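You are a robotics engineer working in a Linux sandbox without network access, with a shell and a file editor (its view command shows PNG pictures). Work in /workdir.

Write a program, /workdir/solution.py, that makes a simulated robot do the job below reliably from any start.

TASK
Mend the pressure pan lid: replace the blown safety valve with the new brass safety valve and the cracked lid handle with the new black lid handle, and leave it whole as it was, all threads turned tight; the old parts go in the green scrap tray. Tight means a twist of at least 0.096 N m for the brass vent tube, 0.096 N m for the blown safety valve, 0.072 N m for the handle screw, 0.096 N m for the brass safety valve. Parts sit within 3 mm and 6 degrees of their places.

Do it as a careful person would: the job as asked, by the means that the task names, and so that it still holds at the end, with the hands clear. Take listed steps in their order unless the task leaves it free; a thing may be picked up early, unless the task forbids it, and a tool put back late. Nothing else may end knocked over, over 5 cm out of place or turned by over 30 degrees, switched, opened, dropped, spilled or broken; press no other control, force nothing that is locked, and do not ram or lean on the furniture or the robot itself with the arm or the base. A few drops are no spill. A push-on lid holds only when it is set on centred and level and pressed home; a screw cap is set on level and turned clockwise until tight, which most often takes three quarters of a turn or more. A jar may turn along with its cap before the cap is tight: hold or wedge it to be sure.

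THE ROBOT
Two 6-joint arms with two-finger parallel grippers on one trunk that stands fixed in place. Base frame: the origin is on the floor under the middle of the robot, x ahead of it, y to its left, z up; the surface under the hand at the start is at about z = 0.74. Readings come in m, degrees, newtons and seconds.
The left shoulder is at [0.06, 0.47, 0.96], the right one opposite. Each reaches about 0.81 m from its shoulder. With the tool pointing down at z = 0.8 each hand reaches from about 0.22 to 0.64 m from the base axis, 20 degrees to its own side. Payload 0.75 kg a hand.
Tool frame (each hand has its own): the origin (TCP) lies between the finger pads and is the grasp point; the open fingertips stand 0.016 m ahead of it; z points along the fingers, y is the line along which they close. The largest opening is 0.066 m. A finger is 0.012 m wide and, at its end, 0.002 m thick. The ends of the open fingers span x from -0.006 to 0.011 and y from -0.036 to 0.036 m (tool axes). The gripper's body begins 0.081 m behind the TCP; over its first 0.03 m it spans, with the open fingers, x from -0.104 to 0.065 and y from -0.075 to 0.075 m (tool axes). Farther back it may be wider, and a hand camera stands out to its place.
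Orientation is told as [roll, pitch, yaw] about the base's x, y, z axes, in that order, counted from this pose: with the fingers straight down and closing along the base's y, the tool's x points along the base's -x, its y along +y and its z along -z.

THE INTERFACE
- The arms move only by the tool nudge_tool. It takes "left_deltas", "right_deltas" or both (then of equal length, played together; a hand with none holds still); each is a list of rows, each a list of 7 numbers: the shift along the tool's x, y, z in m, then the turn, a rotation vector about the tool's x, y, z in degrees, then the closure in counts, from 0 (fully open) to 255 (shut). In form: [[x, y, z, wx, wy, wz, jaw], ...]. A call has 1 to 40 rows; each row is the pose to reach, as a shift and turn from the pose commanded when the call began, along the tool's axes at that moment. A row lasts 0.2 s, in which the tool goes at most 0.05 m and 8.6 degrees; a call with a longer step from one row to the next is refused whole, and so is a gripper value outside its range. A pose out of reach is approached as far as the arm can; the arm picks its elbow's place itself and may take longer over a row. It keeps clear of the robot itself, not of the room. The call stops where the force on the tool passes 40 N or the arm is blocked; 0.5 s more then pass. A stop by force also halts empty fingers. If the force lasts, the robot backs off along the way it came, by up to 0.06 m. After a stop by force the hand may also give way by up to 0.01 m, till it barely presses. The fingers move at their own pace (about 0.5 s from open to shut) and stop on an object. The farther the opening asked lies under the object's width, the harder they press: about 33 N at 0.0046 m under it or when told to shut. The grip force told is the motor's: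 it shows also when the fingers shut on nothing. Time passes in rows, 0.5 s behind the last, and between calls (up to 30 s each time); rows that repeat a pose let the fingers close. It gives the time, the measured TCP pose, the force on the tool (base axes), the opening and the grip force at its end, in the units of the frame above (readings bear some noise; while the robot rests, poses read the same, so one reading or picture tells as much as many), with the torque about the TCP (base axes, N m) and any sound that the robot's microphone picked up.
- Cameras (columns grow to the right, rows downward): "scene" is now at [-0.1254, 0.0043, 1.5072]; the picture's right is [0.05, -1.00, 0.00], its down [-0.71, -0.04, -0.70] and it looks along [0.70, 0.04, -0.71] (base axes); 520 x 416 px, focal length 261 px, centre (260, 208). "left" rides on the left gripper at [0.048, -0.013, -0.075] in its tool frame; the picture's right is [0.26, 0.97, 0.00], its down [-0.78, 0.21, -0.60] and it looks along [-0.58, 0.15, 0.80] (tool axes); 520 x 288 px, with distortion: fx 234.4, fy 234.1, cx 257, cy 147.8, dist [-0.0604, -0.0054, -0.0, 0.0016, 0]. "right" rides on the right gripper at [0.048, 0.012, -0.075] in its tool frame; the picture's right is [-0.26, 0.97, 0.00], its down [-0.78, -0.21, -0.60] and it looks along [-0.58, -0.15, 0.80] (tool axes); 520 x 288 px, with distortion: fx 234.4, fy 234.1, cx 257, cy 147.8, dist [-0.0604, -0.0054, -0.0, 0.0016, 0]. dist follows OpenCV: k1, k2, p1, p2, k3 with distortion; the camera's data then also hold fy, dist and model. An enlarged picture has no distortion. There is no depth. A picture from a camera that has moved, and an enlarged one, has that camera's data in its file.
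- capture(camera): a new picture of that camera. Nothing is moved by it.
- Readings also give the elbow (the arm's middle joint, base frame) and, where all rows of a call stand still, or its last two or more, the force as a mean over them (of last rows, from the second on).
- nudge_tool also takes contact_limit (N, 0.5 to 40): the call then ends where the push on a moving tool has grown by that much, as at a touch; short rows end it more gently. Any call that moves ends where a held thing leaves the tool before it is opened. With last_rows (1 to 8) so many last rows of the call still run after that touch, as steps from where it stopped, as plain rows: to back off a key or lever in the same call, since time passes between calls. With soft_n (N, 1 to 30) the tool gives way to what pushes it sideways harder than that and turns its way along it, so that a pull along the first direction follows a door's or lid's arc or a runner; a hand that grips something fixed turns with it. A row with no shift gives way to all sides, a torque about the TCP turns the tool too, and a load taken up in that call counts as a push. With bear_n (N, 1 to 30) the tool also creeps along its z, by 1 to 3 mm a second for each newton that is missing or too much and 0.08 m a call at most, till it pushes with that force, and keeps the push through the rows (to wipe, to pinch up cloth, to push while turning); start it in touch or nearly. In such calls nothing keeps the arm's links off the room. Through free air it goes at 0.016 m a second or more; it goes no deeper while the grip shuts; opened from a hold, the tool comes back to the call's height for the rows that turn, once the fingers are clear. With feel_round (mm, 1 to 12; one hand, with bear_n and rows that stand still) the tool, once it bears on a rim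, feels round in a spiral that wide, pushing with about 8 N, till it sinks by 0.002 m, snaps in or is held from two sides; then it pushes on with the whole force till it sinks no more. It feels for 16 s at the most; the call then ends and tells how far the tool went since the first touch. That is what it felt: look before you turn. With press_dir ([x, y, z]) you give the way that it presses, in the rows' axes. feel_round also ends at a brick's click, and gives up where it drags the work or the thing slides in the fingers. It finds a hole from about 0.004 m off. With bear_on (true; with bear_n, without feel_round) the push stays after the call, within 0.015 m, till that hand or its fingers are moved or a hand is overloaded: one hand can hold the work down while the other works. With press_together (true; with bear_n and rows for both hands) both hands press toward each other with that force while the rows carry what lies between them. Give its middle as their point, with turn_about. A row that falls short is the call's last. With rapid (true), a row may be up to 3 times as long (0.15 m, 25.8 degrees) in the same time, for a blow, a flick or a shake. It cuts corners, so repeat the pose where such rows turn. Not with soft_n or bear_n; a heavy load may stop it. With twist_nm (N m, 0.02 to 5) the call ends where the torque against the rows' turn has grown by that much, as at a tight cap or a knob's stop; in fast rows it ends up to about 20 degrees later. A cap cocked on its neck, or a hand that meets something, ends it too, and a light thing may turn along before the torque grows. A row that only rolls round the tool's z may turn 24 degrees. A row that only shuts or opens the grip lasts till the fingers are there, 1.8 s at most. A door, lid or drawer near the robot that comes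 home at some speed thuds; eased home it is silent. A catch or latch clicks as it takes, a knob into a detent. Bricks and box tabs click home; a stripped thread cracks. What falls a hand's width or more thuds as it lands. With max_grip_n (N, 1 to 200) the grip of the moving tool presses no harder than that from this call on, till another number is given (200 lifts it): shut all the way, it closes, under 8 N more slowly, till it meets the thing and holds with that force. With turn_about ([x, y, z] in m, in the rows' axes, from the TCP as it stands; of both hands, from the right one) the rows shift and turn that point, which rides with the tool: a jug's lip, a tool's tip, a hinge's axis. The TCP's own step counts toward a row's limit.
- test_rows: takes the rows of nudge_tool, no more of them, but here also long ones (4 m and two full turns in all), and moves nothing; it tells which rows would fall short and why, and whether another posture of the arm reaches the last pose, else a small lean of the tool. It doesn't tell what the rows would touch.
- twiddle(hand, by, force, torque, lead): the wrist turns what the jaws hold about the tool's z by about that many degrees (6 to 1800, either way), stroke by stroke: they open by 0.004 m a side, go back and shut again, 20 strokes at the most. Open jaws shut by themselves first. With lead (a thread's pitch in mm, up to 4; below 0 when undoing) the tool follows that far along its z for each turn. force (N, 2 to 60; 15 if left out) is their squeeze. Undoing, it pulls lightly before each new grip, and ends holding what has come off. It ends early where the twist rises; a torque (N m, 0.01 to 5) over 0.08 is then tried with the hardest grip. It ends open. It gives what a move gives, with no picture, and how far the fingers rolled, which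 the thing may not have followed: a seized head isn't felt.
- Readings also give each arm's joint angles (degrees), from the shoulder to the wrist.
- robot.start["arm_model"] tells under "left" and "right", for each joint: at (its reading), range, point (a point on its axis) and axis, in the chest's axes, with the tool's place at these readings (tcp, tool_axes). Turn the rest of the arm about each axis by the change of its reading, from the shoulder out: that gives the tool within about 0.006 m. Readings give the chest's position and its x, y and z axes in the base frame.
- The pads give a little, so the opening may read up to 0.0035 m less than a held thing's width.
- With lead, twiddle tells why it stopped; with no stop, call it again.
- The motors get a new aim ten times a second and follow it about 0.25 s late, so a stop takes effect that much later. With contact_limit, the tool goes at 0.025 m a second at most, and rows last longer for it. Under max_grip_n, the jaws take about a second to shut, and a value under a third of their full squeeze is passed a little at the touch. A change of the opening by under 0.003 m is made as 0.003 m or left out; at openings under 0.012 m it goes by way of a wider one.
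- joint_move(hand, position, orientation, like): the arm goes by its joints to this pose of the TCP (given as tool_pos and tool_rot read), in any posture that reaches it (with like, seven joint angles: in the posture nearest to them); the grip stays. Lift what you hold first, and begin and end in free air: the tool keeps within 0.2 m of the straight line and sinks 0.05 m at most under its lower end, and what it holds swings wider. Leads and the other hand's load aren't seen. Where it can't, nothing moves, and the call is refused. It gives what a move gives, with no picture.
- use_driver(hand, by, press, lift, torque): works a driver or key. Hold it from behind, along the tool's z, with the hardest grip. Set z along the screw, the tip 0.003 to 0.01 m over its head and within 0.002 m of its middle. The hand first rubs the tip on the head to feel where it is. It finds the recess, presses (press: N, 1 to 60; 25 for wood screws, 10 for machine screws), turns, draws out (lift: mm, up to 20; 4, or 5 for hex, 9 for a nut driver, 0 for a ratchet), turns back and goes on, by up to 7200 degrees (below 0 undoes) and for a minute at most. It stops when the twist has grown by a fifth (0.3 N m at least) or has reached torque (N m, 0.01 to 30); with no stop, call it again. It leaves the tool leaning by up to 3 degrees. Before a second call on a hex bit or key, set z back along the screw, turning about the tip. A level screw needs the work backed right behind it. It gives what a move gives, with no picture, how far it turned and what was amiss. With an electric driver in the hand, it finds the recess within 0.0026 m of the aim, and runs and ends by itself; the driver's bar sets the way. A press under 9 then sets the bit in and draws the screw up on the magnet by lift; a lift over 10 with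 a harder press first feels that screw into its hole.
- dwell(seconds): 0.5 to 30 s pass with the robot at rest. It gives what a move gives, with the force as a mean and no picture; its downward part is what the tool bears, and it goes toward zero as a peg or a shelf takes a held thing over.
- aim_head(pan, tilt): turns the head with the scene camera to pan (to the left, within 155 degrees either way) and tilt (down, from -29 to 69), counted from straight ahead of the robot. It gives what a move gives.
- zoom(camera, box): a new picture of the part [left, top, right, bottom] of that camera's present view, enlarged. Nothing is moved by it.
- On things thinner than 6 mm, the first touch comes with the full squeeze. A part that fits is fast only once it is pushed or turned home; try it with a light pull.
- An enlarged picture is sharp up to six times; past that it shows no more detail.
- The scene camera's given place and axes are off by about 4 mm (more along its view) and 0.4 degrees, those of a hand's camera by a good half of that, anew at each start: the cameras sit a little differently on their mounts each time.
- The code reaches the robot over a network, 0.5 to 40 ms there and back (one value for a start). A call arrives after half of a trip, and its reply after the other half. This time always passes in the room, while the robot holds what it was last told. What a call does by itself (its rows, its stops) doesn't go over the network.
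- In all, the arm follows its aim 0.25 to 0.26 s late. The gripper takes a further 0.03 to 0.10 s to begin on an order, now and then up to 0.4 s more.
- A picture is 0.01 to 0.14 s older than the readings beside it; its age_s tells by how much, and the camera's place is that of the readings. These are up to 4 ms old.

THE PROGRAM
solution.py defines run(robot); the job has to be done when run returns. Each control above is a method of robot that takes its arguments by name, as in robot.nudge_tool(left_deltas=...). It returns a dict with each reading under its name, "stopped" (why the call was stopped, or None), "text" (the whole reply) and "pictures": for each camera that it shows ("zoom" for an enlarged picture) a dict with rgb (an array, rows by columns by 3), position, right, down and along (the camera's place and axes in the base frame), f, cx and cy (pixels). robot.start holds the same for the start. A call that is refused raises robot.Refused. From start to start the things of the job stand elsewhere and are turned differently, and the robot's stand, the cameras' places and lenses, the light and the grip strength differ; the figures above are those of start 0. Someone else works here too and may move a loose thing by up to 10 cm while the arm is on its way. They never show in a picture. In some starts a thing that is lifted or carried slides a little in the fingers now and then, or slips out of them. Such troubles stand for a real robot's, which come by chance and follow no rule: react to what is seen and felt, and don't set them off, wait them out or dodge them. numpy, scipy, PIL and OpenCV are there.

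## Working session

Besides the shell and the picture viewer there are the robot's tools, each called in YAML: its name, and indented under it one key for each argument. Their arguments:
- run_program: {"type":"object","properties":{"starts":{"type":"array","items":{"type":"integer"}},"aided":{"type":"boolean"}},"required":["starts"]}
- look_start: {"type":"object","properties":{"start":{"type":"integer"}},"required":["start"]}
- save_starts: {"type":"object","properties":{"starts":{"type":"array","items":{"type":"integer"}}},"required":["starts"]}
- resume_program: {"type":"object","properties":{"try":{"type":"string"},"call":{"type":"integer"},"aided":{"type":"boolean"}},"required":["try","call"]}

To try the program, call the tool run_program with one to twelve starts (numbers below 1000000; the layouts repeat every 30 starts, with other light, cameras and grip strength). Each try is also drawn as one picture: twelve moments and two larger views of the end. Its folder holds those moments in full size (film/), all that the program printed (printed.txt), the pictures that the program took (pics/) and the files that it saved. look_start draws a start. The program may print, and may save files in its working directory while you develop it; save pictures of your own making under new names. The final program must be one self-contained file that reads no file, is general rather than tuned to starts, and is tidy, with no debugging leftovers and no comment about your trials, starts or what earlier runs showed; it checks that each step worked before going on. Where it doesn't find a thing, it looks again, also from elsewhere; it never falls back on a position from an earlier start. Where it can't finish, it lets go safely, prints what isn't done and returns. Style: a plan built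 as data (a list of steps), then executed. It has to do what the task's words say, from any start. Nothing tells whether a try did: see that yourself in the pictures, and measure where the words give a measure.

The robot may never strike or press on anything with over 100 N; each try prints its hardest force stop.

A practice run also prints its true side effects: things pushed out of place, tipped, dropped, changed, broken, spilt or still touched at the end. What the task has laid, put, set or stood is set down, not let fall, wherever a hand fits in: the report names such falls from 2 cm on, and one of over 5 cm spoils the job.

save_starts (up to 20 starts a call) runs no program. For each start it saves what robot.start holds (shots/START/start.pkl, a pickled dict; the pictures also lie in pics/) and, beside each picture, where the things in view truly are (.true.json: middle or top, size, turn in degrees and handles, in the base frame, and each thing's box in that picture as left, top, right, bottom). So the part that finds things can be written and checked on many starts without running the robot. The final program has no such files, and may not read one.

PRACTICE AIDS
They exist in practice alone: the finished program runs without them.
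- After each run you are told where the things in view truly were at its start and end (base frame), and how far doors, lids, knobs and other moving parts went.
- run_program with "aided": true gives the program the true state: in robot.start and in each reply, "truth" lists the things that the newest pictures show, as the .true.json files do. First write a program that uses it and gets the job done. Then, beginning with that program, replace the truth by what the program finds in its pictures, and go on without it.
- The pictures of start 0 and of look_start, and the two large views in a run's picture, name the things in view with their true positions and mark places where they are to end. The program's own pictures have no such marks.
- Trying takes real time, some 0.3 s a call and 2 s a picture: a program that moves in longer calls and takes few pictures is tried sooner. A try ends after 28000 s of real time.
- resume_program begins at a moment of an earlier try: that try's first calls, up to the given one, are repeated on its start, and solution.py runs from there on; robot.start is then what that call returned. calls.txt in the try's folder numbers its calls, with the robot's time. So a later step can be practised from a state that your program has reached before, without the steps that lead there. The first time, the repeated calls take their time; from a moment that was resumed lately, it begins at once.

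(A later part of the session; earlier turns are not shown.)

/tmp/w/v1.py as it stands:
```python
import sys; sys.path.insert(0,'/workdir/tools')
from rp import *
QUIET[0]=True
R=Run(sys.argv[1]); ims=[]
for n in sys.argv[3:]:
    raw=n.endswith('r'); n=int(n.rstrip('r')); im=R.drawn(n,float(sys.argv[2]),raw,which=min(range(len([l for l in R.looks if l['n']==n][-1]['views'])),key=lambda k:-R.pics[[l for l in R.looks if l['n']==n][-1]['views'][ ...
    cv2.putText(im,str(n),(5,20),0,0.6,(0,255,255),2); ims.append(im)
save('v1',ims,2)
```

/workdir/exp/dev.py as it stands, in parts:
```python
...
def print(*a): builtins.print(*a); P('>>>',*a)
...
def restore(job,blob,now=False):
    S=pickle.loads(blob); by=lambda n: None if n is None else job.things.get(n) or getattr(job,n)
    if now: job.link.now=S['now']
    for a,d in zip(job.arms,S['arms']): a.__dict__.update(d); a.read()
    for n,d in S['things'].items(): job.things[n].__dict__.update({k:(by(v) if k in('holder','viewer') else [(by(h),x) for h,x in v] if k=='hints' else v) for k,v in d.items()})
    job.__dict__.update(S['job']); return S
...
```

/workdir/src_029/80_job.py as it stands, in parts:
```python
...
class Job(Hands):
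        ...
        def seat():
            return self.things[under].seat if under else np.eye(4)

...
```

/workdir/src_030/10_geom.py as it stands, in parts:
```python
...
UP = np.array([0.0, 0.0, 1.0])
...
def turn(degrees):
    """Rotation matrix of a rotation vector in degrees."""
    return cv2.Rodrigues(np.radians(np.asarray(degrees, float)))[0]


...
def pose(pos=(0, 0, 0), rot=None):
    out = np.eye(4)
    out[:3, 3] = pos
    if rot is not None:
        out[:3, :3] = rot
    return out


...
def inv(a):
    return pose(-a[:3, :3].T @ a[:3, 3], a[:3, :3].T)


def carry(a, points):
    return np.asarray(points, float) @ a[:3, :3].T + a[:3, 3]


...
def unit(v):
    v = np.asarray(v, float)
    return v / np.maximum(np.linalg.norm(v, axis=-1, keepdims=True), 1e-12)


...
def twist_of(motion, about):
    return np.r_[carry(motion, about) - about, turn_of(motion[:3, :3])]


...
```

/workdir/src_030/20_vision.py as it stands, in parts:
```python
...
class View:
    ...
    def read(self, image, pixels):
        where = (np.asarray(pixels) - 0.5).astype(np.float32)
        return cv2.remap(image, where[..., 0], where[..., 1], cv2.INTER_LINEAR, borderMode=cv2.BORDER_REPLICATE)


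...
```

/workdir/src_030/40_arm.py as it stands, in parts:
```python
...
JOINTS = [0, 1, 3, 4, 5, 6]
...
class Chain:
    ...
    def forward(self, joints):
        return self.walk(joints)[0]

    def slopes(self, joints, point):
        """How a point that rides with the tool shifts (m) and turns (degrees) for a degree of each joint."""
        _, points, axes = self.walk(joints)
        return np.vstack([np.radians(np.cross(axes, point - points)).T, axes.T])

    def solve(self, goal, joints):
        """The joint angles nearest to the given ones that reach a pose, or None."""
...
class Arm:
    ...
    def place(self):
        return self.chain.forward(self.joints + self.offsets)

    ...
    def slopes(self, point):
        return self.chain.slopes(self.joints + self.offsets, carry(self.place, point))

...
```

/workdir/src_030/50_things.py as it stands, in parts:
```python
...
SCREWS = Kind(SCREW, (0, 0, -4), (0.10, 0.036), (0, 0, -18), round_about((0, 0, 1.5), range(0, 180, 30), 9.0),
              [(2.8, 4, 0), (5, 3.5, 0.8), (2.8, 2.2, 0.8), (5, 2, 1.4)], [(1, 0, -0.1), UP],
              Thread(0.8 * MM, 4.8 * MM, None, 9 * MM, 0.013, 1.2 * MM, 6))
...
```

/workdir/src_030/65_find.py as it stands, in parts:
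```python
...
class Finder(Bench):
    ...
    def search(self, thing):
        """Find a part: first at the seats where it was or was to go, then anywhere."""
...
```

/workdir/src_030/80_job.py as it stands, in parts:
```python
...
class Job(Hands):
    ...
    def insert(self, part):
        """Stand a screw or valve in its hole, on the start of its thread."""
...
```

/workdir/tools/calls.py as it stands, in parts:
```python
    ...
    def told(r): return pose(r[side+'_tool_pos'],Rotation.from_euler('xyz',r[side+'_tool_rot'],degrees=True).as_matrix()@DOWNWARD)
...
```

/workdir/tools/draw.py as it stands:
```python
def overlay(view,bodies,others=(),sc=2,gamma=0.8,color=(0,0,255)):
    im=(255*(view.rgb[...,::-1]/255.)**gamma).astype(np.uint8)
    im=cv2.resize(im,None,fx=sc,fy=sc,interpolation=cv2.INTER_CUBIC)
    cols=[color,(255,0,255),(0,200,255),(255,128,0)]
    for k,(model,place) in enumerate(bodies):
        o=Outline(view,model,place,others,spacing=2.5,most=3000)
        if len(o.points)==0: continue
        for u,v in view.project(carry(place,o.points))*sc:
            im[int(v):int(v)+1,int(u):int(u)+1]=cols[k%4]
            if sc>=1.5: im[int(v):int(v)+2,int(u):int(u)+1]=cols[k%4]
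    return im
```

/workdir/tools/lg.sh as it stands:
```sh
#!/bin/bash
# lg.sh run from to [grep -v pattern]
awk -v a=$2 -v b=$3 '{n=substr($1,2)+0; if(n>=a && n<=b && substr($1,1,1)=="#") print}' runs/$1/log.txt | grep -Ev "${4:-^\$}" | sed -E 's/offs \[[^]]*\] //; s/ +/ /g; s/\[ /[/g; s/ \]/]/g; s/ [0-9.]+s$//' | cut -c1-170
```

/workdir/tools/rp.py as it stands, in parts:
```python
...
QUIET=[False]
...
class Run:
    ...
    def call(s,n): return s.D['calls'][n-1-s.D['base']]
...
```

```bash
cd /workdir; tools/lg.sh 030_start32 1022 1045 'guesses' | head -40; echo ....;  tools/lg.sh 030_start32 1085 1104 'guesses' | head -30
```

```text
#1026 line_up 6 [-1.3 1.8 -6.8 0.5 -0.4 0.3]
#1028 sink 2 left 0.9 xyz [359.5 41.7 796.] F [-6.3 6. 0.9]
#1030 sight l lid 0.87 n700 w0 [0.1 0.4 -0. -0.1 0. 0.3] at 426 129 y-127.2 TRUE 416 116 760 y-127 t0
#1030 refit l outer screw 0.89 n204 w0 moved [-0.1 -0.5 -0.1 0.5 -0.5 -0.] on lid [109.4 -0.7 57.8] y-179 t0 TRUE 356 38 790 y-123 t0
#1030 engage 23 rise 5.8 wound 0 tip [0.6 0.8 56.5]
#1031 strokes 5 -19 19.0 xyz [360.2 42.1 795.1] F [-0.1 -0.3 3.2] op 7.7 T -0.03 real 2865
#1032 strokes 5 -38 0 xyz [360.1 41.8 794.5] F [-1.3 1.8 1.5] op 7.7 T 0.06 real 2890
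#1033 grip l 0.013 12.9 0.0
#1034 roll -19.6 {} q -81.1 T 0.007 op 12.9
#1036 sight l lid 0.84 n662 w0 [-0.5 0.6 0.2 -0. 0. 0.4] at 426 130 y-126.7 TRUE 416 116 760 y-127 t0
#1036 refit l outer screw 0.91 n208 w0 moved [-0.2 0. 0.4 -0.1 -0. -0.] on lid [109.8 0. 56.8] y160 t0 TRUE 358 37 789 y-118 t0
#1036 engage 2 rise 4.8 wound 350 tip [0.4 -0. 54.6]
#1037 strokes 5 -19 19.0 xyz [360.3 41.9 793.3] F [-3. 3.7 -0.6] op 7.7 T 0.08 real 2926
#1038 STOPPED stopped in row 8 (left hand): the force on the tool passed its limit at 40 N (the readings are from after the stop); the commanded pose is now the measured 
#1038 strokes 5 -38 0 xyz [360.6 40.9 795.7] F [-2.3 3. -0.5] op 12.9 T -0.05 real 2935
#1039 grip l 0.013 12.9 0.2
#1040 roll -19.3 {} q -80.3 T 0.029 op 12.9
#1042 sight l lid 0.88 n672 w0 [0.2 0.6 0. -0. -0. 0.2] at 426 130 y-126.5 TRUE 416 116 760 y-127 t0
#1042 refit l outer screw 0.92 n207 w0 moved [-0.2 -0.3 0.3 0.3 0.2 -0.] on lid [109.8 -0.4 56.3] y140 t0 TRUE 358 37 788 y25 t0
#1045 line_up 3 [0.3 -0.3 -0.9 -0.3 -0.9 -0.4]
....
#1085 strokes 5 -19 19.0 xyz [360.4 39.9 793.2] F [1.3 0.5 3.6] op 7.7 T 0.03 real 3158
#1086 strokes 5 -38 0 xyz [360.1 39.7 793.9] F [-0.5 0.3 6.7] op 7.3 T -0.04 real 3205
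#1087 grip l 0.013 13.3 0.1
#1088 roll -18.9 {} q -79.8 T -0.062 op 13.3
#1090 sink 2 left 0.8 xyz [360.3 39.4 793.2] F [-2.1 2.8 1.]
#1091 bear 4 xyz [360.3 39.4 793.3] F [-0.4 0.4 0.1]
#1093 sight l lid 0.84 n690 w0 [-0.4 0.4 0. -0. 0. 0.2] at 425 130 y-125.4 TRUE 416 116 760 y-125 t0
#1093 refit l outer screw 0.91 n209 w0 moved [-0.3 -0.5 0.1 0.5 -0.8 0.] on lid [109.7 -0.5 54.1] y80 t0 TRUE 359 35 786 y60 t0
#1094 line_up 1 [-0.2 0.1 0.5 0.1 -0.7 -0.2]
#1096 sight l lid 0.89 n702 w0 [-0. 0.3 -0. -0. 0. 0.1] at 425 130 y-125.2 TRUE 416 116 760 y-125 t0
#1096 refit l outer screw 0.92 n207 w0 moved [-0.1 -0.2 -0.1 -0.3 0.4 -0.] on lid [109.7 -0.7 54.] y80 t0 TRUE 359 35 786 y60 t0
#1096 engage 8 rise 2.0 wound 1526 tip [0.3 0.1 53.5]
#1097 strokes 5 -19 19.0 xyz [362.4 39.7 794.4] F [2. -2.8 -0.1] op 7.3 T -0.02 real 3269
#1098 STOPPED stopped in row 25 (left hand): the force on the tool passed its limit at 40 N (the readings are from after the stop); the commanded pose is now the measured
#1098 strokes 5 -38 0 xyz [365. 40.3 798.] F [-1.3 2. 0.6] op 0.0 T -0.02 real 3288
#1099 grip l 0.013 12.9 0.0
#1100 roll 19.6 {} q -78.9 T -0.025 op 12.9
#1102 sink 2 left 1.6 xyz [363.4 40.8 793.7] F [0. -0.9 2.2]
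#1103 bear 4 xyz [363. 41.4 793.4] F [-1.7 2. 0.5]
```

```bash
cd /workdir; tools/lg.sh 030_start33 770 925 'guesses|settle|line_up|travel' | grep -E "STEP|mounted|trimmed|guard|sink|STRAI|handle" | head -50; python3 /tmp/w/v1.py 030_start33 1.3 944 944r 959 959r 979r 984r
```

```text
#773 sink 2 left 0.3 xyz [434.3 469.4 781.6] F [-3.6 -0.9 1.7]
#776 refit l new handle 0.87 n247 w0 moved [-0. 0.1 -0.2 0.4 0.1 -0.] on left [118.5 -1.3 53.8] y179 t1 TRUE 457 471 798 y-4 t1
#776 PUT left new handle lid [0. 0. 0.] 0 cost 0.5 lean 2 open 45 q [53. 44. 74. -2. 61. -31.]
#780 refit l new handle 0.86 n246 w0 moved [0. 0.2 0.7 -0.3 0.3 -0.2] on left [118.8 -1.4 53.8] y179 t1 TRUE 413 41 802 y-82 t2
#787 refit l new handle 0.87 n507 w0 moved [0.1 0. -0.1 0.1 0.3 -0.2] on left [119.1 -1.8 53.2] y179 t0 TRUE 382 34 779 y-83 t2
#790 sink 1 left -0.7 xyz [373.2 73.1 777.1] F [0.3 -0.8 1.3]
#791 sink 0 left -1.3 xyz [372.7 73.5 774.3] F [-2.9 1.8 2.8]
#796 refit l new handle 0.90 n506 w0 moved [-0.6 -0.2 -2.3 0.7 0.5 0.1] on lid [-1.4 0.3 -0.4] y0 t1 TRUE 382 33 769 y-82 t0
#798 STEP 14 put the guard on t 1329.9 real 2399
#798 mounted new handle 0 0.7
#803 refit l guard 0.82 n529 w0 moved [-0.1 -0.1 -0.5 -0.6 0.2 -0.4] on repair tray [29.5 87.5 -47.4] y-89 t0 TRUE 480 392 755 y-94 t0
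#803 TAKE left guard cost 0.2 lean 1 open 48 tip [124.5 0. 57.] q [14. 34. 100. -0. 46. -83.]
#806 refit l guard 0.89 n455 w0 moved [-0.3 -0.5 -0.4 1.3 -0.2 0.2] on repair tray [29.1 88.2 -45.5] y-89 t0 TRUE 480 392 755 y-94 t0
#811 refit l guard 0.87 n466 w0 moved [-0. -0.1 -0. 0.3 -0.1 0.] on repair tray [29.2 88.3 -45.] y-89 t1 TRUE 480 392 755 y-94 t0
#816 sink 1 left -1.4 xyz [478.7 362.1 747.] F [-4. 0.4 2.9]
#819 refit l guard 0.82 n307 w0 moved [0.3 0.6 -0.3 -1. -2. 1.4] on left [123. 4.6 75.4] y-178 t1 TRUE 479 392 778 y-95 t1
#819 PUT left guard lid [0. 0. 0.] 0 cost 0.5 lean 3 open 48 q [53. 47. 65. -0. 71. -31.]
#824 refit l guard 0.76 n309 w0 moved [0.4 -0. -0.9 0.6 -1. -0.] on left [122.3 3.9 76.4] y-178 t0 TRUE 340 72 831 y-83 t2
#831 refit l guard 0.82 n545 w0 moved [-0.3 -0.1 0.3 0.2 0.3 0.2] on left [122.4 4. 76.2] y-178 t0 TRUE 376 76 804 y-83 t2
#838 sink 2 left 2.1 xyz [373. 72.6 789.8] F [0.7 -1. 8.2]
#841 refit l guard 0.79 n538 w0 moved [0. 0. -0.1 -0. -0.2 0.1] on left [122.2 4.2 76.4] y-178 t0 TRUE 376 75 802 y-83 t2
#841 trimmed 3 [0.4 -0.6 1.7 0. 0.1 -0.2]
#846 refit l guard 0.84 n542 w0 moved [-0.1 -0.1 0.9 -0.2 -0.8 0.1] on lid [1.1 -0.8 -0.6] y0 t0 TRUE 376 76 801 y-83 t0
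#848 STEP 15 stand the inner screw in its hole t 1387.5 real 2490
#848 mounted new handle 0 0.2
#848 mounted guard 0 0.7
#871 sink 1 left -0.3 xyz [382.5 409.1 758.4] F [-1.6 -0.3 1.9]
#893 sink 2 left 1.4 xyz [371.1 86. 788.6] F [-3. 3.7 1.8]
#896 sink 2 left 3.2 xyz [371.6 84.7 780.5] F [-3.3 4.9 3.8]
#901 STEP 16 stand the outer screw in its hole t 1455.1 real 2589
#901 mounted new handle 0 0.5
#901 mounted guard 0 1.2
```

View /workdir/view/v1.png

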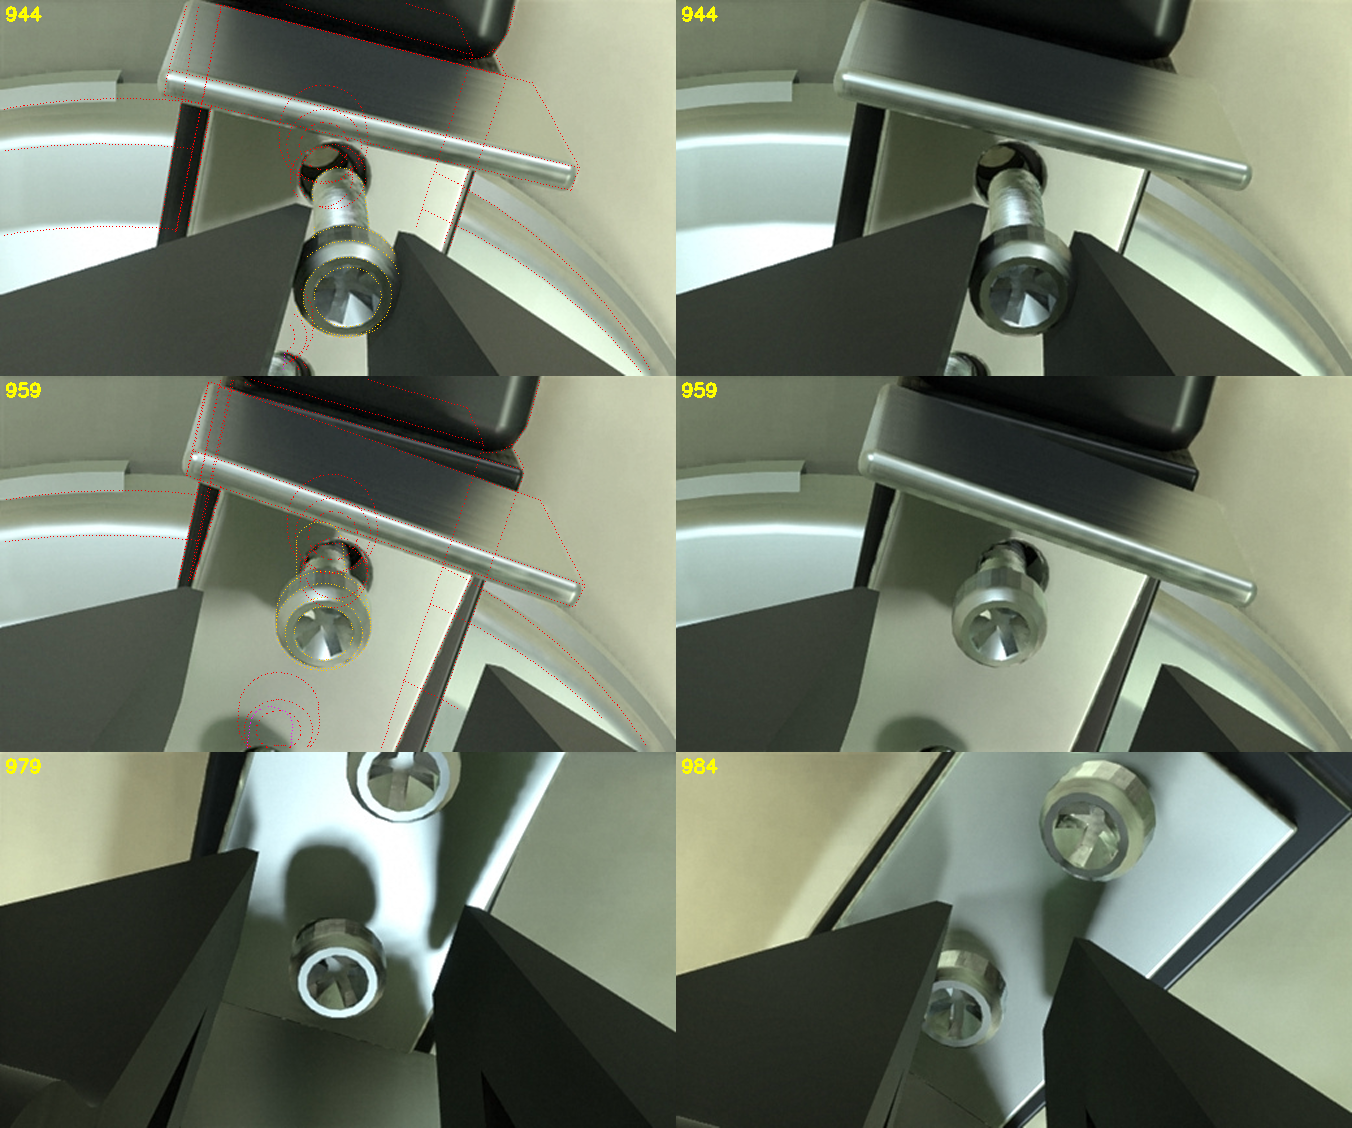

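```bash
cd /workdir; cat > /tmp/w/ins.py <<'EOF'
import re,glob,sys
for f in sorted(glob.glob('/workdir/runs/0%s*/log.txt'%sys.argv[1]),key=lambda s:(s.split('/')[3][:3],int(s.split('start')[1].split('/')[0]))):
    L=open(f).read().split('\n'); i=0
    for i,l in enumerate(L):
        m=re.search(r'PUT left (%s) lid'%sys.argv[2],l)
        if not m: continue
        q=re.search(r'q \[(.*)\]',l).group(1).replace('.','').split()[-1]
        out=[]; rel=False; hand=''
        for x in L[i+1:i+400]:
            if 'PUT' in x or 'STEP' in x or '>>>' in x: out.append('!!'+x[6:50]); break
            if ' sink ' in x: out.append('s%s/%d'%(re.search(r'left (\S+)',x).group(1),float(x.split('F [')[1].strip(']').split()[-1])))
            elif 'plumb off' in x and not rel: out.append('p%s/%d'%(re.search(r'off (\S+)',x).group(1),float(x.split('F [')[1].strip(']').split()[-1])))
            elif 'bear 2' in x: rel=True
            elif 'refit' in x and not rel: hand=re.search(r'on left \[(.*?)\]',x).group(1).split() if 'on left' in x else hand
            elif 'refit' in x and rel:
                g=re.search(r'on lid \[(.*?)\] y\S+ (t\d+)(?: TRUE \d+ \d+ (\d+) y\S+ (t\d+))?',x); out.append('=> %s %s T%s %s'%(' '.join(g.group(1).split()),g.group(2),g.group(3),g.group(4)) if g else x); break
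        print(f.split('/')[3].replace('start',''),l.split()[0],m.group(1)[:5],'q',q,','.join(hand),' '.join(out)[-150:])
EOF
python3 /tmp/w/ins.py '[23][90]' 'inner screw|outer screw'
```

```text
029_3 #1030 outer q 146 3.6,0.2,12.2 s0.2/1 p1.9/6 s1.3/1 => -2.8 1.4 -0. t0 T801 t0
029_3 #1087 outer q 146 4.,0.,15.5 s0.2/2 p2.4/6 s3.6/6 => -2.6 1.6 -0. t0 T802 t3
029_3 #1145 outer q 148 6.9,-0.1,9.9  p5.7/-5 s3.1/7 p-0.5/-4 s2.8/7 p-1.9/-4 s2.7/3 p-1.9/-4 s3.0/4 p-0.0/-4 s3.4/6 p0.6/-3 s3.1/8 p-1.2/-3 !!>>> Setback in 'stand the outer screw in its
029_5 #1197 outer q 133 4.9,0.,12. s-0.7/1 p2.3/6 s3.2/2 => -0.6 -0.7 0. t0 T801 t0
029_5 #1242 inner q -47 2.2,0.1,11.7 s1.2/2 p2.2/2 s1.2/5 => -0.7 0.2 0. t0 T801 t0
029_7 #1243 outer q 109 5.4,0.1,12. -0.6/-2 s5.5/7 p2.1/-3 s5.2/5 p-0.2/-4 s4.9/8 p-0.3/-2 s3.0/5 p-2.7/-5 s5.0/8 p-0.9/-4 s3.2/5 p-2.0/-4 s1.4/2 p1.0/3 s1.9/4 => -1.9 -3. -0. t0 T801 t0
029_7 #1425 inner q 108 2.7,0.,11. p-0.4/-3 s4.0/7 p-0.4/-3 s4.0/7 p-1.9/-3 s2.5/5 p-1.4/-4 s4.6/3 p-0.0/-5 s4.4/8 p-1.8/-4 s4.4/4 p1.0/-3 !!>>> Setback in 'stand the inner screw in its
029_7 #1599 inner q 107 2.8,0.,10.9 s0.3/2 p2.5/6 s3.3/3 => -2. -0.1 -0. t0 T801 t0
029_9 #1172 outer q 123 5.8,0.3,13.7 s-0.3/2 p1.2/4 s2.2/4 => -0.9 -7.3 -0. t0 T801 t0
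029_9 #1221 inner q 120 3.9,0.2,12.5 s4.1/8 p-0.3/-3 s4.4/6 p0.1/-2 s-0.2/1 p2.9/4 s1.5/3 => -0.5 -4.6 -0. t0 T801 t0
029_10 #948 outer q 115 5.,0.,13. s2.1/2 p-0.7/-4 s0.7/2 p3.3/7 s4.3/3 => 109.5 -1.3 57.1 t0 T790 t0
029_10 #1015 inner q -61 1.4,-0.,12.5 s4.3/5 p1.6/-2 s-0.6/2 p2.3/7 s3.4/2 => -0.8 -1.4 0. t0 T801 t0
030_8 #1097 inner q -19 3.6,-0.,12.2 s4.0/9 p-1.9/-4 s-0.2/2 p1.2/4 s0.9/2 => 86.1 -0.1 57.2 t0 T790 t0
030_8 #1158 outer q -25 4.5,0.,12.9 s4.3/7 p-2.1/-3 s1.1/2 p2.6/4 s1.0/2 => 110.2 -0.2 57. t0 T790 t0
030_16 #980 inner q -76 3.6,-0.,11.5 p-0.4/-3 s4.4/8 p-1.9/-4 s2.3/4 p-1.9/-4 s2.8/6 p-3.7/-4 s4.6/7 p-0.8/-4 s4.6/8 p0.2/-2 s4.5/8 p-1.1/-4 !!>>> Setback in 'stand the inner screw in its
030_32 #890 inner q -74 3.1,0.1,12.4 s4.2/7 p-2.1/-4 s4.5/6 p-1.6/-4 s-0.6/1 p2.3/5 s3.6/4 => 85.8 -0.7 57.3 t0 T790 t0
030_32 #962 outer q 109 6.3,0.2,12.6 s4.1/7 p-2.2/-3 s4.0/6 p-1.2/-2 s0.1/2 p2.2/2 s0.8/6 => 109.7 -0.2 57. t1 T790 t0
030_33 #874 inner q 144 1.8,0.1,12.2 s1.4/1 p2.1/4 s3.2/3 => 85.3 1.4 56.9 t2 T792 t8
030_33 #931 outer q 145 4.7,0.1,12.6 s-0.0/1 p2.5/7 s3.6/1 => 107.3 0.8 56.9 t2 T790 t9
030_34 #1092 inner q 116 4.2,0.,12. s-3.0/1 p2.2/5 s1.0/0 => 85.8 0.2 57. t1 T790 t0
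030_34 #1136 outer q 115 3.8,0.1,13. s-0.0/0 p2.6/6 s3.6/4 => 110.2 -3.3 56.8 t0 T790 t17
030_34 #1191 outer q 108 4.6,-0.,12.4 p-2.0/-3 s4.7/6 p-1.9/-2 s3.7/4 p-1.1/-3 s6.3/8 p-0.7/-3 s5.7/4 p0.9/-3 s5.2/8 p-1.1/-5 s5.3/6 p-0.1/-2 !!>>> Setback in 'stand the outer screw in its
030_37 #962 inner q -57 2.3,0.,12.1 .0/-2 s5.0/10 p-1.7/-3 s4.4/7 p-0.7/-2 s4.3/10 p-2.3/-3 s4.4/6 p-2.1/-4 s4.7/8 p-1.6/-2 s4.7/6 p-1.7/-4 !!>>> Setback in 'stand the inner screw in its
030_37 #1173 inner q -57 2.7,-0.,12.4 s4.4/6 p0.1/-4 s1.5/2 p1.9/2 s0.7/5 => 85.9 -0.2 57.1 t0 T790 t0
030_37 #1241 outer q 125 5.9,0.1,12.2 s0.2/1 p2.4/8 s1.6/1 => 109.9 0.3 57. t0 T790 t0
```

```bash
cd /workdir; cat > /tmp/w/tr.py <<'EOF'
import sys; sys.path.insert(0,'/workdir/tools')
from rp import *
QUIET[0]=True
def trace(run,a,b,name):
    R=Run(run); job=R.job; arm=job.left; t=job.things[name]
    looks={l['n']:l for l in R.looks if l['f']=='refit'}
    ok=False
    for n in range(a,b):
        c=R.call(n)
        if n in looks:
            restore(job,looks[n]['after'],True); ok=t.holder is arm
            tag='look'
        elif c['control']=='nudge_tool':
            job.link.now=c['reply']; arm.read(); tag='rows%d'%len(c['args']['left_deltas'])
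        else: continue
        if not ok: continue
        hole=t.post.seat[:3,3]
        if t.kind is SCREWS: hole=(hole+carry(job.things['guard'].seat,hole))/2*[1,1,0]+[0,0,0.052]
        m=carry(job.lid.place,hole); f=carry(t.place,t.kind.foot)
        rad=unit((m-arm.chain.points[0])*(1,1,0)); tan=np.cross(UP,rad)
        d=(f-m)*1e3; ax=t.place[:3,2]
        sl=arm.slopes(carry(t.seat,t.kind.foot)); way=sl[:3,1]/sl[2,1]
        print(n,tag,'rad %.1f tan %.1f z %.1f'%(d@rad,d@tan,d[2]),'| at mouth rad %.1f'%((d-way*d[2])@rad),'tilt %.1f %.1f'%(np.degrees(ax@rad),np.degrees(ax@tan)),'q',' '.join('%.2f'%x for x in arm.joints),'Fz %.0f'%arm.force[2])
trace(sys.argv[1],int(sys.argv[2]),int(sys.argv[3]),sys.argv[4])
EOF
python3 /tmp/w/tr.py 030_start32 893 945 'inner screw'
```

```text
896 look rad 0.9 tan 0.1 z 33.8 | at mouth rad -7.9 tilt -0.5 -0.2 q 53.29 36.69 74.39 1.27 65.89 -74.31 Fz 2
897 rows1 rad 0.2 tan 0.3 z 21.8 | at mouth rad -6.0 tilt -0.1 0.0 q 53.17 37.76 74.87 1.49 64.68 -74.16 Fz 2
898 rows3 rad 1.6 tan 0.3 z 6.9 | at mouth rad -0.6 tilt -0.0 0.1 q 53.14 39.35 75.04 1.54 63.02 -74.05 Fz 3
899 rows3 rad 1.1 tan 0.3 z 6.5 | at mouth rad -0.9 tilt 0.1 0.1 q 53.14 39.37 75.08 1.55 63.05 -73.66 Fz 1
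900 rows3 rad 0.7 tan 0.5 z 2.6 | at mouth rad -0.2 tilt -0.3 0.0 q 53.15 39.34 75.97 1.44 61.80 -73.72 Fz -0
902 look rad 0.4 tan 0.6 z 2.7 | at mouth rad -0.4 tilt -0.3 -0.1 q 53.15 39.34 75.97 1.44 61.80 -73.72 Fz -0
903 rows3 rad 1.1 tan -1.0 z 2.5 | at mouth rad 0.3 tilt -0.6 0.2 q 53.18 39.26 76.16 1.82 61.40 -73.95 Fz -2
904 rows3 rad 1.5 tan 0.9 z 2.4 | at mouth rad 0.7 tilt -0.6 -0.2 q 53.16 39.28 76.16 1.32 61.29 -73.85 Fz -1
905 rows3 rad -0.7 tan -0.3 z 2.4 | at mouth rad -1.4 tilt -0.1 0.1 q 53.19 39.28 76.14 1.62 61.86 -73.97 Fz -0
906 rows3 rad 0.2 tan 0.1 z 2.1 | at mouth rad -0.5 tilt -0.4 -0.0 q 53.17 39.26 76.25 1.53 61.48 -73.94 Fz 0
907 rows3 rad 0.6 tan 0.6 z 2.2 | at mouth rad -0.1 tilt -0.5 -0.1 q 53.17 39.27 76.22 1.39 61.44 -73.98 Fz 0
908 rows3 rad 1.5 tan -0.2 z 2.3 | at mouth rad 0.7 tilt -0.7 0.2 q 53.11 39.21 76.31 1.78 61.12 -74.31 Fz -1
909 rows3 rad 1.3 tan 0.3 z 2.3 | at mouth rad 0.6 tilt -0.7 0.1 q 53.10 39.20 76.33 1.65 61.13 -73.96 Fz -1
910 rows5 rad 1.4 tan 0.3 z 1.1 | at mouth rad 1.0 tilt -0.5 0.2 q 53.07 39.45 76.10 1.72 61.30 -74.13 Fz 9
911 rows4 rad 2.6 tan 0.4 z 1.0 | at mouth rad 2.3 tilt -0.5 0.1 q 53.07 39.70 75.65 1.72 61.50 -74.12 Fz 8
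912 rows3 rad 1.5 tan 0.4 z 1.4 | at mouth rad 1.0 tilt -0.2 0.2 q 53.03 39.66 75.63 1.82 61.85 -74.20 Fz -5
913 rows3 rad -2.1 tan 0.6 z 1.6 | at mouth rad -2.6 tilt 0.6 0.2 q 52.99 39.59 75.70 1.85 62.68 -74.26 Fz -5
914 rows3 rad 0.2 tan 1.1 z 4.3 | at mouth rad -1.2 tilt 0.3 0.1 q 52.98 39.56 75.19 1.75 62.93 -74.32 Fz -1
916 look rad -0.1 tan 1.1 z 4.5 | at mouth rad -1.5 tilt 0.1 -0.0 q 52.98 39.56 75.19 1.75 62.93 -74.32 Fz -1
917 rows3 rad 1.4 tan -0.3 z 4.9 | at mouth rad -0.1 tilt -0.3 0.3 q 53.00 39.51 75.20 2.09 62.57 -74.44 Fz 0
918 rows6 rad 0.9 tan -0.9 z 1.3 | at mouth rad 0.5 tilt 0.0 0.4 q 53.02 39.94 75.14 2.19 62.49 -74.47 Fz 4
919 rows4 rad 1.0 tan -0.9 z 1.3 | at mouth rad 0.5 tilt 0.0 0.3 q 53.03 39.96 75.11 2.19 62.50 -74.47 Fz 6
920 rows3 rad -0.0 tan -1.1 z 1.9 | at mouth rad -0.6 tilt 0.3 0.4 q 53.01 39.93 75.03 2.27 62.90 -74.42 Fz -4
921 rows3 rad -0.2 tan -0.8 z 2.6 | at mouth rad -1.0 tilt 0.3 0.4 q 52.98 39.83 75.06 2.27 62.96 -74.45 Fz -4
923 look rad 0.0 tan -0.7 z 2.4 | at mouth rad -0.7 tilt 0.2 0.4 q 52.98 39.83 75.06 2.27 62.96 -74.45 Fz -4
924 rows3 rad 0.7 tan -0.4 z 2.6 | at mouth rad -0.2 tilt -0.1 0.3 q 52.98 39.72 75.24 2.19 62.61 -74.51 Fz 1
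925 rows3 rad 0.6 tan -0.2 z 2.6 | at mouth rad -0.2 tilt -0.1 0.2 q 53.00 39.74 75.20 2.09 62.67 -74.75 Fz -2
926 rows5 rad -2.3 tan 0.4 z -3.8 | at mouth rad -1.0 tilt 0.7 0.0 q 53.01 40.35 75.40 1.88 62.64 -74.67 Fz 1
927 rows5 rad -0.2 tan 1.9 z -9.9 | at mouth rad 3.2 tilt 0.4 -0.5 q 53.11 41.11 75.27 1.22 61.75 -74.19 Fz 5
928 rows4 rad 0.5 tan 1.8 z -9.8 | at mouth rad 3.9 tilt 0.4 -0.5 q 53.12 41.24 75.01 1.21 61.88 -74.18 Fz 3
929 rows4 rad 1.8 tan 1.6 z -9.6 | at mouth rad 5.1 tilt 0.2 -0.6 q 53.16 41.30 74.85 1.15 61.79 -74.11 Fz 5
930 rows3 rad 1.4 tan 1.4 z -9.2 | at mouth rad 4.6 tilt 0.4 -0.4 q 53.12 41.32 74.72 1.32 62.06 -74.22 Fz -1
931 rows2 rad 2.1 tan 1.5 z -8.8 | at mouth rad 5.1 tilt 0.2 -0.6 q 53.17 41.29 74.71 1.15 61.94 -74.09 Fz -1
932 rows9 rad 4.0 tan 1.5 z 10.5 | at mouth rad 0.8 tilt -0.5 -0.5 q 53.14 39.36 74.26 1.25 63.56 -74.41 Fz -4
```

```bash
cd /workdir; cat > /tmp/w/cm.py <<'EOF'
import sys; sys.path.insert(0,'/workdir/tools')
from rp import *
QUIET[0]=True
def series(run):
    R=Run(run); job=R.job; arm=job.left; C=arm.told.copy(); out=[]; t0=0
    for k,c in enumerate(R.D['calls']):
        rep=c['reply']
        if 'left_tool_pos' not in rep: continue
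        job.link.now=rep; q0=arm.joints.copy(); arm.read()
        rows=c['args'].get('left_deltas')
        if rows:
            r=rows[-1]; C=C@pose(r[:3],turn(r[3:6]))
            if rep['stopped']: C=arm.told.copy()
        cq=arm.chain.solve(C,arm.joints)
        out.append(dict(n=k+1,rows=len(rows or []),q=arm.joints.copy(),cq=cq,t=rep['t'],F=arm.force,stopped=rep['stopped'],control=c['control']))
    return out
if __name__=='__main__':
    S=series(sys.argv[1]); a,b=int(sys.argv[2]),int(sys.argv[3])
    for p,s in zip(S,S[1:]):
        if a<=s['n']<=b: print(s['n'],s['rows'],'dt %.1f'%(s['t']-p['t']),'dcmd',' '.join('%5.2f'%x for x in s['cq']-p['cq']),'| dq',' '.join('%5.2f'%x for x in s['q']-p['q']),'| lead',' '.join('%5.2f'%x for x in s['cq']-s['q']))
EOF
python3 /tmp/w/cm.py 030_start32 895 932
```

```text
897 1 dt 2.4 dcmd -0.03  1.14  0.64  0.18 -1.11  0.56 | dq -0.12  1.08  0.48  0.23 -1.20  0.15 | lead -0.28  0.69  0.15  0.53  0.07 -0.68
898 3 dt 1.2 dcmd  0.22  1.33  0.83 -0.21 -2.06  0.25 | dq -0.02  1.59  0.17  0.04 -1.66  0.12 | lead -0.04  0.43  0.80  0.28 -0.33 -0.54
899 3 dt 1.1 dcmd -0.08 -0.64  0.39  0.11 -0.63 -0.11 | dq -0.01  0.02  0.04  0.01  0.02  0.39 | lead -0.12 -0.23  1.16  0.38 -0.98 -1.04
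900 3 dt 1.1 dcmd -0.00 -0.16  0.28  0.02 -0.62 -0.34 | dq  0.01 -0.03  0.89 -0.11 -1.24 -0.05 | lead -0.14 -0.36  0.54  0.51 -0.36 -1.33
903 3 dt 3.3 dcmd -0.01  0.01 -0.15  0.17 -0.32 -0.27 | dq  0.03 -0.08  0.18  0.38 -0.41 -0.23 | lead -0.17 -0.27  0.21  0.30 -0.27 -1.36
904 3 dt 1.1 dcmd -0.00  0.09  0.07 -0.31  0.10  0.10 | dq -0.02  0.02  0.01 -0.49 -0.10  0.10 | lead -0.16 -0.20  0.28  0.48 -0.07 -1.36
905 3 dt 1.1 dcmd -0.04  0.02  0.04  0.24  0.21  0.10 | dq  0.02  0.00 -0.02  0.30  0.57 -0.12 | lead -0.22 -0.18  0.34  0.43 -0.43 -1.14
906 3 dt 1.2 dcmd  0.00 -0.13  0.13 -0.24 -0.34 -0.10 | dq -0.02 -0.02  0.11 -0.09 -0.38  0.02 | lead -0.19 -0.29  0.36  0.28 -0.39 -1.27
907 3 dt 1.1 dcmd -0.07 -0.10  0.00  0.11 -0.13  0.02 | dq  0.00  0.01 -0.03 -0.14 -0.04 -0.04 | lead -0.26 -0.40  0.39  0.52 -0.48 -1.21
908 3 dt 1.1 dcmd -0.04 -0.05 -0.17  0.16  0.12 -0.04 | dq -0.06 -0.06  0.08  0.39 -0.32 -0.33 | lead -0.24 -0.40  0.13  0.29 -0.03 -0.92
909 3 dt 1.1 dcmd -0.02  0.04 -0.09 -0.08  0.21  0.22 | dq -0.01 -0.01  0.02 -0.13  0.01  0.35 | lead -0.25 -0.34  0.01  0.34  0.16 -1.05
910 5 dt 1.6 dcmd  0.02  1.48 -0.05  0.02 -0.12  0.04 | dq -0.03  0.26 -0.23  0.07  0.17 -0.16 | lead -0.20  0.89  0.20  0.29 -0.13 -0.84
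911 4 dt 1.3 dcmd -0.03  0.12 -0.23  0.07  0.17 -0.16 | dq -0.00  0.25 -0.44 -0.00  0.20  0.00 | lead -0.22  0.76  0.41  0.36 -0.15 -1.00
912 3 dt 1.1 dcmd -0.02 -2.01 -0.44  0.13  0.52 -0.01 | dq -0.03 -0.04 -0.02  0.09  0.35 -0.08 | lead -0.21 -1.21 -0.02  0.40  0.02 -0.94
913 3 dt 1.1 dcmd -0.03 -0.02  0.15 -0.02  0.64 -0.07 | dq -0.04 -0.07  0.07  0.03  0.83 -0.06 | lead -0.20 -1.15  0.07  0.35 -0.17 -0.95
914 3 dt 1.2 dcmd  0.05  0.91 -0.46  0.02  0.12 -0.05 | dq -0.02 -0.03 -0.51 -0.10  0.25 -0.06 | lead -0.13 -0.22  0.12  0.46 -0.31 -0.94
917 3 dt 2.3 dcmd  0.01 -0.14  0.24  0.30 -0.33 -0.06 | dq  0.02 -0.05  0.01  0.34 -0.36 -0.12 | lead -0.15 -0.31  0.35  0.42 -0.28 -0.89
918 6 dt 1.7 dcmd  0.07  1.52 -0.05 -0.08  0.09 -0.09 | dq  0.02  0.43 -0.06  0.10 -0.08 -0.04 | lead -0.09  0.78  0.36  0.25 -0.10 -0.94
919 4 dt 1.3 dcmd  0.02  0.03 -0.06  0.10 -0.08 -0.04 | dq  0.01  0.02 -0.03 -0.00  0.01  0.01 | lead -0.08  0.80  0.33  0.35 -0.20 -0.98
920 3 dt 1.2 dcmd -0.01 -2.24 -0.02  0.13  0.31 -0.01 | dq -0.02 -0.03 -0.08  0.08  0.39  0.05 | lead -0.07 -1.41  0.39  0.40 -0.28 -1.04
921 3 dt 1.1 dcmd  0.03 -0.01  0.07 -0.42  0.32  0.05 | dq -0.03 -0.10  0.03 -0.00  0.06 -0.03 | lead -0.01 -1.33  0.43 -0.02 -0.02 -0.96
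924 3 dt 2.4 dcmd -0.03  0.89 -0.01 -0.22 -0.39 -0.02 | dq  0.00 -0.11  0.18 -0.08 -0.35 -0.06 | lead -0.04 -0.33  0.24 -0.15 -0.06 -0.92
925 3 dt 1.1 dcmd  0.05 -0.14 -0.08 -0.12 -0.09 -0.07 | dq  0.02  0.02 -0.04 -0.10  0.06 -0.24 | lead -0.01 -0.49  0.20 -0.17 -0.21 -0.74
926 5 dt 1.5 dcmd  0.01  1.59 -0.11  0.07  0.06 -0.09 | dq  0.02  0.61  0.20 -0.21 -0.03  0.08 | lead -0.02  0.49 -0.11  0.11 -0.12 -0.91
927 5 dt 1.5 dcmd  0.02  0.91  0.19 -0.32 -0.86  0.08 | dq  0.10  0.76 -0.13 -0.66 -0.89  0.48 | lead -0.10  0.65  0.21  0.45 -0.08 -1.31
928 4 dt 1.4 dcmd  0.07 -0.09 -0.29 -0.09 -0.07  0.10 | dq  0.00  0.13 -0.26 -0.00  0.13  0.01 | lead -0.04  0.43  0.18  0.36 -0.28 -1.22
929 4 dt 1.3 dcmd  0.01  0.25 -0.26 -0.00  0.14  0.01 | dq  0.04  0.06 -0.16 -0.06 -0.10  0.08 | lead -0.07  0.62  0.08  0.42 -0.05 -1.28
930 3 dt 1.1 dcmd  0.04 -0.95 -0.05 -0.04 -0.11  0.07 | dq -0.04  0.02 -0.13  0.17  0.27 -0.12 | lead  0.00 -0.36  0.16  0.21 -0.43 -1.10
931 2 dt 1.3 dcmd -0.00 -0.00  0.00  0.00 -0.00 -0.00 | dq  0.05 -0.04 -0.01 -0.17 -0.12  0.13 | lead -0.05 -0.32  0.17  0.38 -0.31 -1.23
932 9 dt 2.3 dcmd -0.01 -3.02 -0.20  0.15  1.78 -0.00 | dq -0.03 -1.92 -0.45  0.10  1.62 -0.32 | lead -0.03 -1.42  0.42  0.43 -0.16 -0.91
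```

```bash
cd /workdir; cat > /tmp/w/cm2.py <<'EOF'
import sys; sys.path.insert(0,'/workdir/tools')
from rp import *
R=Run('030_start32'); job=R.job; arm=job.left
for n in range(900,927):
    c=R.call(n); rep=c['reply']
    if 'left_tool_pos' not in rep: print(n,c['control']); continue
    job.link.now=rep; arm.read(); a=np.array(rep['left_joint angles'])[JOINTS]
    T=arm.chain.forward(a)
    print(n,c['control'],rep['left_tool_pos'],rep['left_tool_rot'],list(a),'solved-read',' '.join('%5.2f'%x for x in arm.joints-a),'FK-told',' '.join('%5.2f'%x for x in twist_of(T@inv(arm.told),arm.told[:3,3])*[1e3,1e3,1e3,1,1,1]))
EOF
python3 /tmp/w/cm2.py | sed 's/np.float64//g; s/[()]//g' | cut -c1-230
```

```text
900 nudge_tool [0.3669, 0.0534, 0.8267] [2.4, -2.1, -126.2] [53.1, 39.3, 76.0, 1.5, 61.8, -73.8] solved-read  0.05  0.04 -0.03 -0.06  0.00  0.08 FK-told  0.20  0.20  0.24 -0.05  0.03 -0.00
901 zoom
902 zoom
903 nudge_tool [0.3661, 0.0521, 0.8266] [2.6, -2.5, -126.3] [53.1, 39.3, 76.1, 1.8, 61.4, -74.0] solved-read  0.08 -0.04  0.06  0.02 -0.00  0.05 FK-told  0.78  0.30 -0.06 -0.00 -0.03  0.03
904 nudge_tool [0.3676, 0.0529, 0.8264] [2.8, -2.1, -126.4] [53.1, 39.2, 76.2, 1.3, 61.4, -73.9] solved-read  0.06  0.08 -0.04  0.02 -0.11  0.05 FK-told  0.29  0.70  0.52  0.06  0.02  0.00
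905 nudge_tool [0.3656, 0.0537, 0.8264] [2.2, -2.2, -126.4] [53.1, 39.2, 76.2, 1.7, 61.9, -74.0] solved-read  0.09  0.08 -0.06 -0.08 -0.04  0.03 FK-told  0.26  0.53  0.46 -0.03  0.06  0.09
906 nudge_tool [0.3664, 0.0534, 0.8261] [2.5, -2.2, -126.4] [53.1, 39.2, 76.3, 1.6, 61.5, -74.0] solved-read  0.07  0.06 -0.05 -0.07 -0.02  0.06 FK-told  0.21  0.38  0.33 -0.04  0.05  0.04
907 nudge_tool [0.3669, 0.0534, 0.8262] [2.6, -2.1, -126.5] [53.1, 39.2, 76.3, 1.4, 61.4, -74.0] solved-read  0.07  0.07 -0.08 -0.01  0.04  0.02 FK-told  0.40  0.47  0.23 -0.03 -0.02  0.05
908 nudge_tool [0.3669, 0.0524, 0.8264] [2.8, -2.5, -126.6] [53.1, 39.2, 76.3, 1.8, 61.1, -74.3] solved-read  0.01  0.01  0.01 -0.02  0.02 -0.01 FK-told  0.08 -0.10  0.12 -0.04 -0.01  0.03
909 nudge_tool [0.3672, 0.0528, 0.8264] [2.8, -2.4, -126.3] [53.1, 39.2, 76.3, 1.6, 61.1, -74.0] solved-read -0.00 -0.00  0.03  0.05  0.03  0.04 FK-told  0.26 -0.13  0.11 -0.01 -0.07 -0.06
910 nudge_tool [0.3673, 0.0527, 0.8252] [2.6, -2.4, -126.4] [53.1, 39.4, 76.1, 1.7, 61.4, -74.1] solved-read -0.03  0.05 -0.00  0.02 -0.10 -0.03 FK-told -0.31  0.07  0.43  0.05  0.02 -0.02
911 nudge_tool [0.3681, 0.0517, 0.8251] [2.6, -2.4, -126.4] [53.0, 39.6, 75.8, 1.7, 61.5, -74.1] solved-read  0.07  0.10 -0.15  0.02 -0.00 -0.02 FK-told  0.15  0.89  0.18  0.05  0.02  0.08
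912 nudge_tool [0.3675, 0.0525, 0.8255] [2.3, -2.4, -126.4] [53.0, 39.6, 75.7, 1.8, 61.8, -74.2] solved-read  0.03  0.06 -0.07  0.02  0.05 -0.00 FK-told  0.21  0.27  0.22 -0.02 -0.03  0.03
913 nudge_tool [0.3658, 0.0551, 0.8257] [1.5, -2.2, -126.4] [53.0, 39.5, 75.8, 1.9, 62.6, -74.3] solved-read -0.01  0.09 -0.10 -0.05  0.08  0.04 FK-told -0.24 -0.06  0.32 -0.08 -0.00 -0.02
914 nudge_tool [0.3674, 0.0537, 0.8284] [1.8, -2.2, -126.5] [53.0, 39.5, 75.3, 1.7, 63.0, -74.3] solved-read -0.02  0.06 -0.11  0.05 -0.07 -0.02 FK-told -0.49  0.55 -0.01  0.12  0.04 -0.03
915 zoom
916 zoom
917 nudge_tool [0.3672, 0.0519, 0.8289] [2.1, -2.6, -126.5] [53.0, 39.5, 75.2, 2.1, 62.6, -74.5] solved-read -0.00  0.01  0.00 -0.01 -0.03  0.06 FK-told -0.08  0.04  0.08  0.01  0.02 -0.06
918 nudge_tool [0.3666, 0.0519, 0.8253] [1.8, -2.6, -126.5] [53.0, 39.9, 75.1, 2.2, 62.5, -74.5] solved-read  0.02  0.04  0.04 -0.01 -0.01  0.03 FK-told  0.28 -0.14  0.57 -0.06 -0.03 -0.00
919 nudge_tool [0.3666, 0.0518, 0.8253] [1.8, -2.6, -126.5] [53.0, 40.0, 75.1, 2.2, 62.6, -74.5] solved-read  0.03 -0.04  0.01 -0.01 -0.10  0.03 FK-told -0.08  0.42 -0.35  0.10  0.09 -0.00
920 nudge_tool [0.366, 0.0524, 0.8259] [1.5, -2.6, -126.4] [53.0, 39.9, 75.1, 2.2, 62.9, -74.4] solved-read  0.01  0.03 -0.07  0.07 -0.00 -0.02 FK-told  0.02  0.46 -0.09  0.08 -0.02 -0.00
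921 nudge_tool [0.3661, 0.0527, 0.8266] [1.5, -2.6, -126.4] [53.0, 39.8, 75.1, 2.2, 62.9, -74.4] solved-read -0.02  0.03 -0.04  0.07  0.06 -0.05 FK-told  0.06 -0.03  0.12 -0.00 -0.08 -0.00
922 zoom
923 zoom
924 nudge_tool [0.3666, 0.0525, 0.8268] [1.8, -2.6, -126.5] [53.0, 39.7, 75.2, 2.1, 62.7, -74.4] solved-read -0.02  0.02  0.04  0.09 -0.09 -0.11 FK-told  0.03  0.08  0.35  0.07 -0.04  0.05
925 nudge_tool [0.3667, 0.0526, 0.8268] [1.8, -2.5, -126.8] [53.0, 39.7, 75.2, 2.1, 62.7, -74.7] solved-read -0.00  0.04 -0.00 -0.01 -0.03 -0.05 FK-told -0.07 -0.02  0.35 -0.01  0.01  0.05
926 nudge_tool [0.3656, 0.0549, 0.8203] [1.1, -2.1, -126.8] [53.0, 40.3, 75.3, 1.9, 62.7, -74.6] solved-read  0.01  0.05  0.10 -0.02 -0.06 -0.07 FK-told  0.32 -0.35  0.93 -0.08 -0.03  0.09
```

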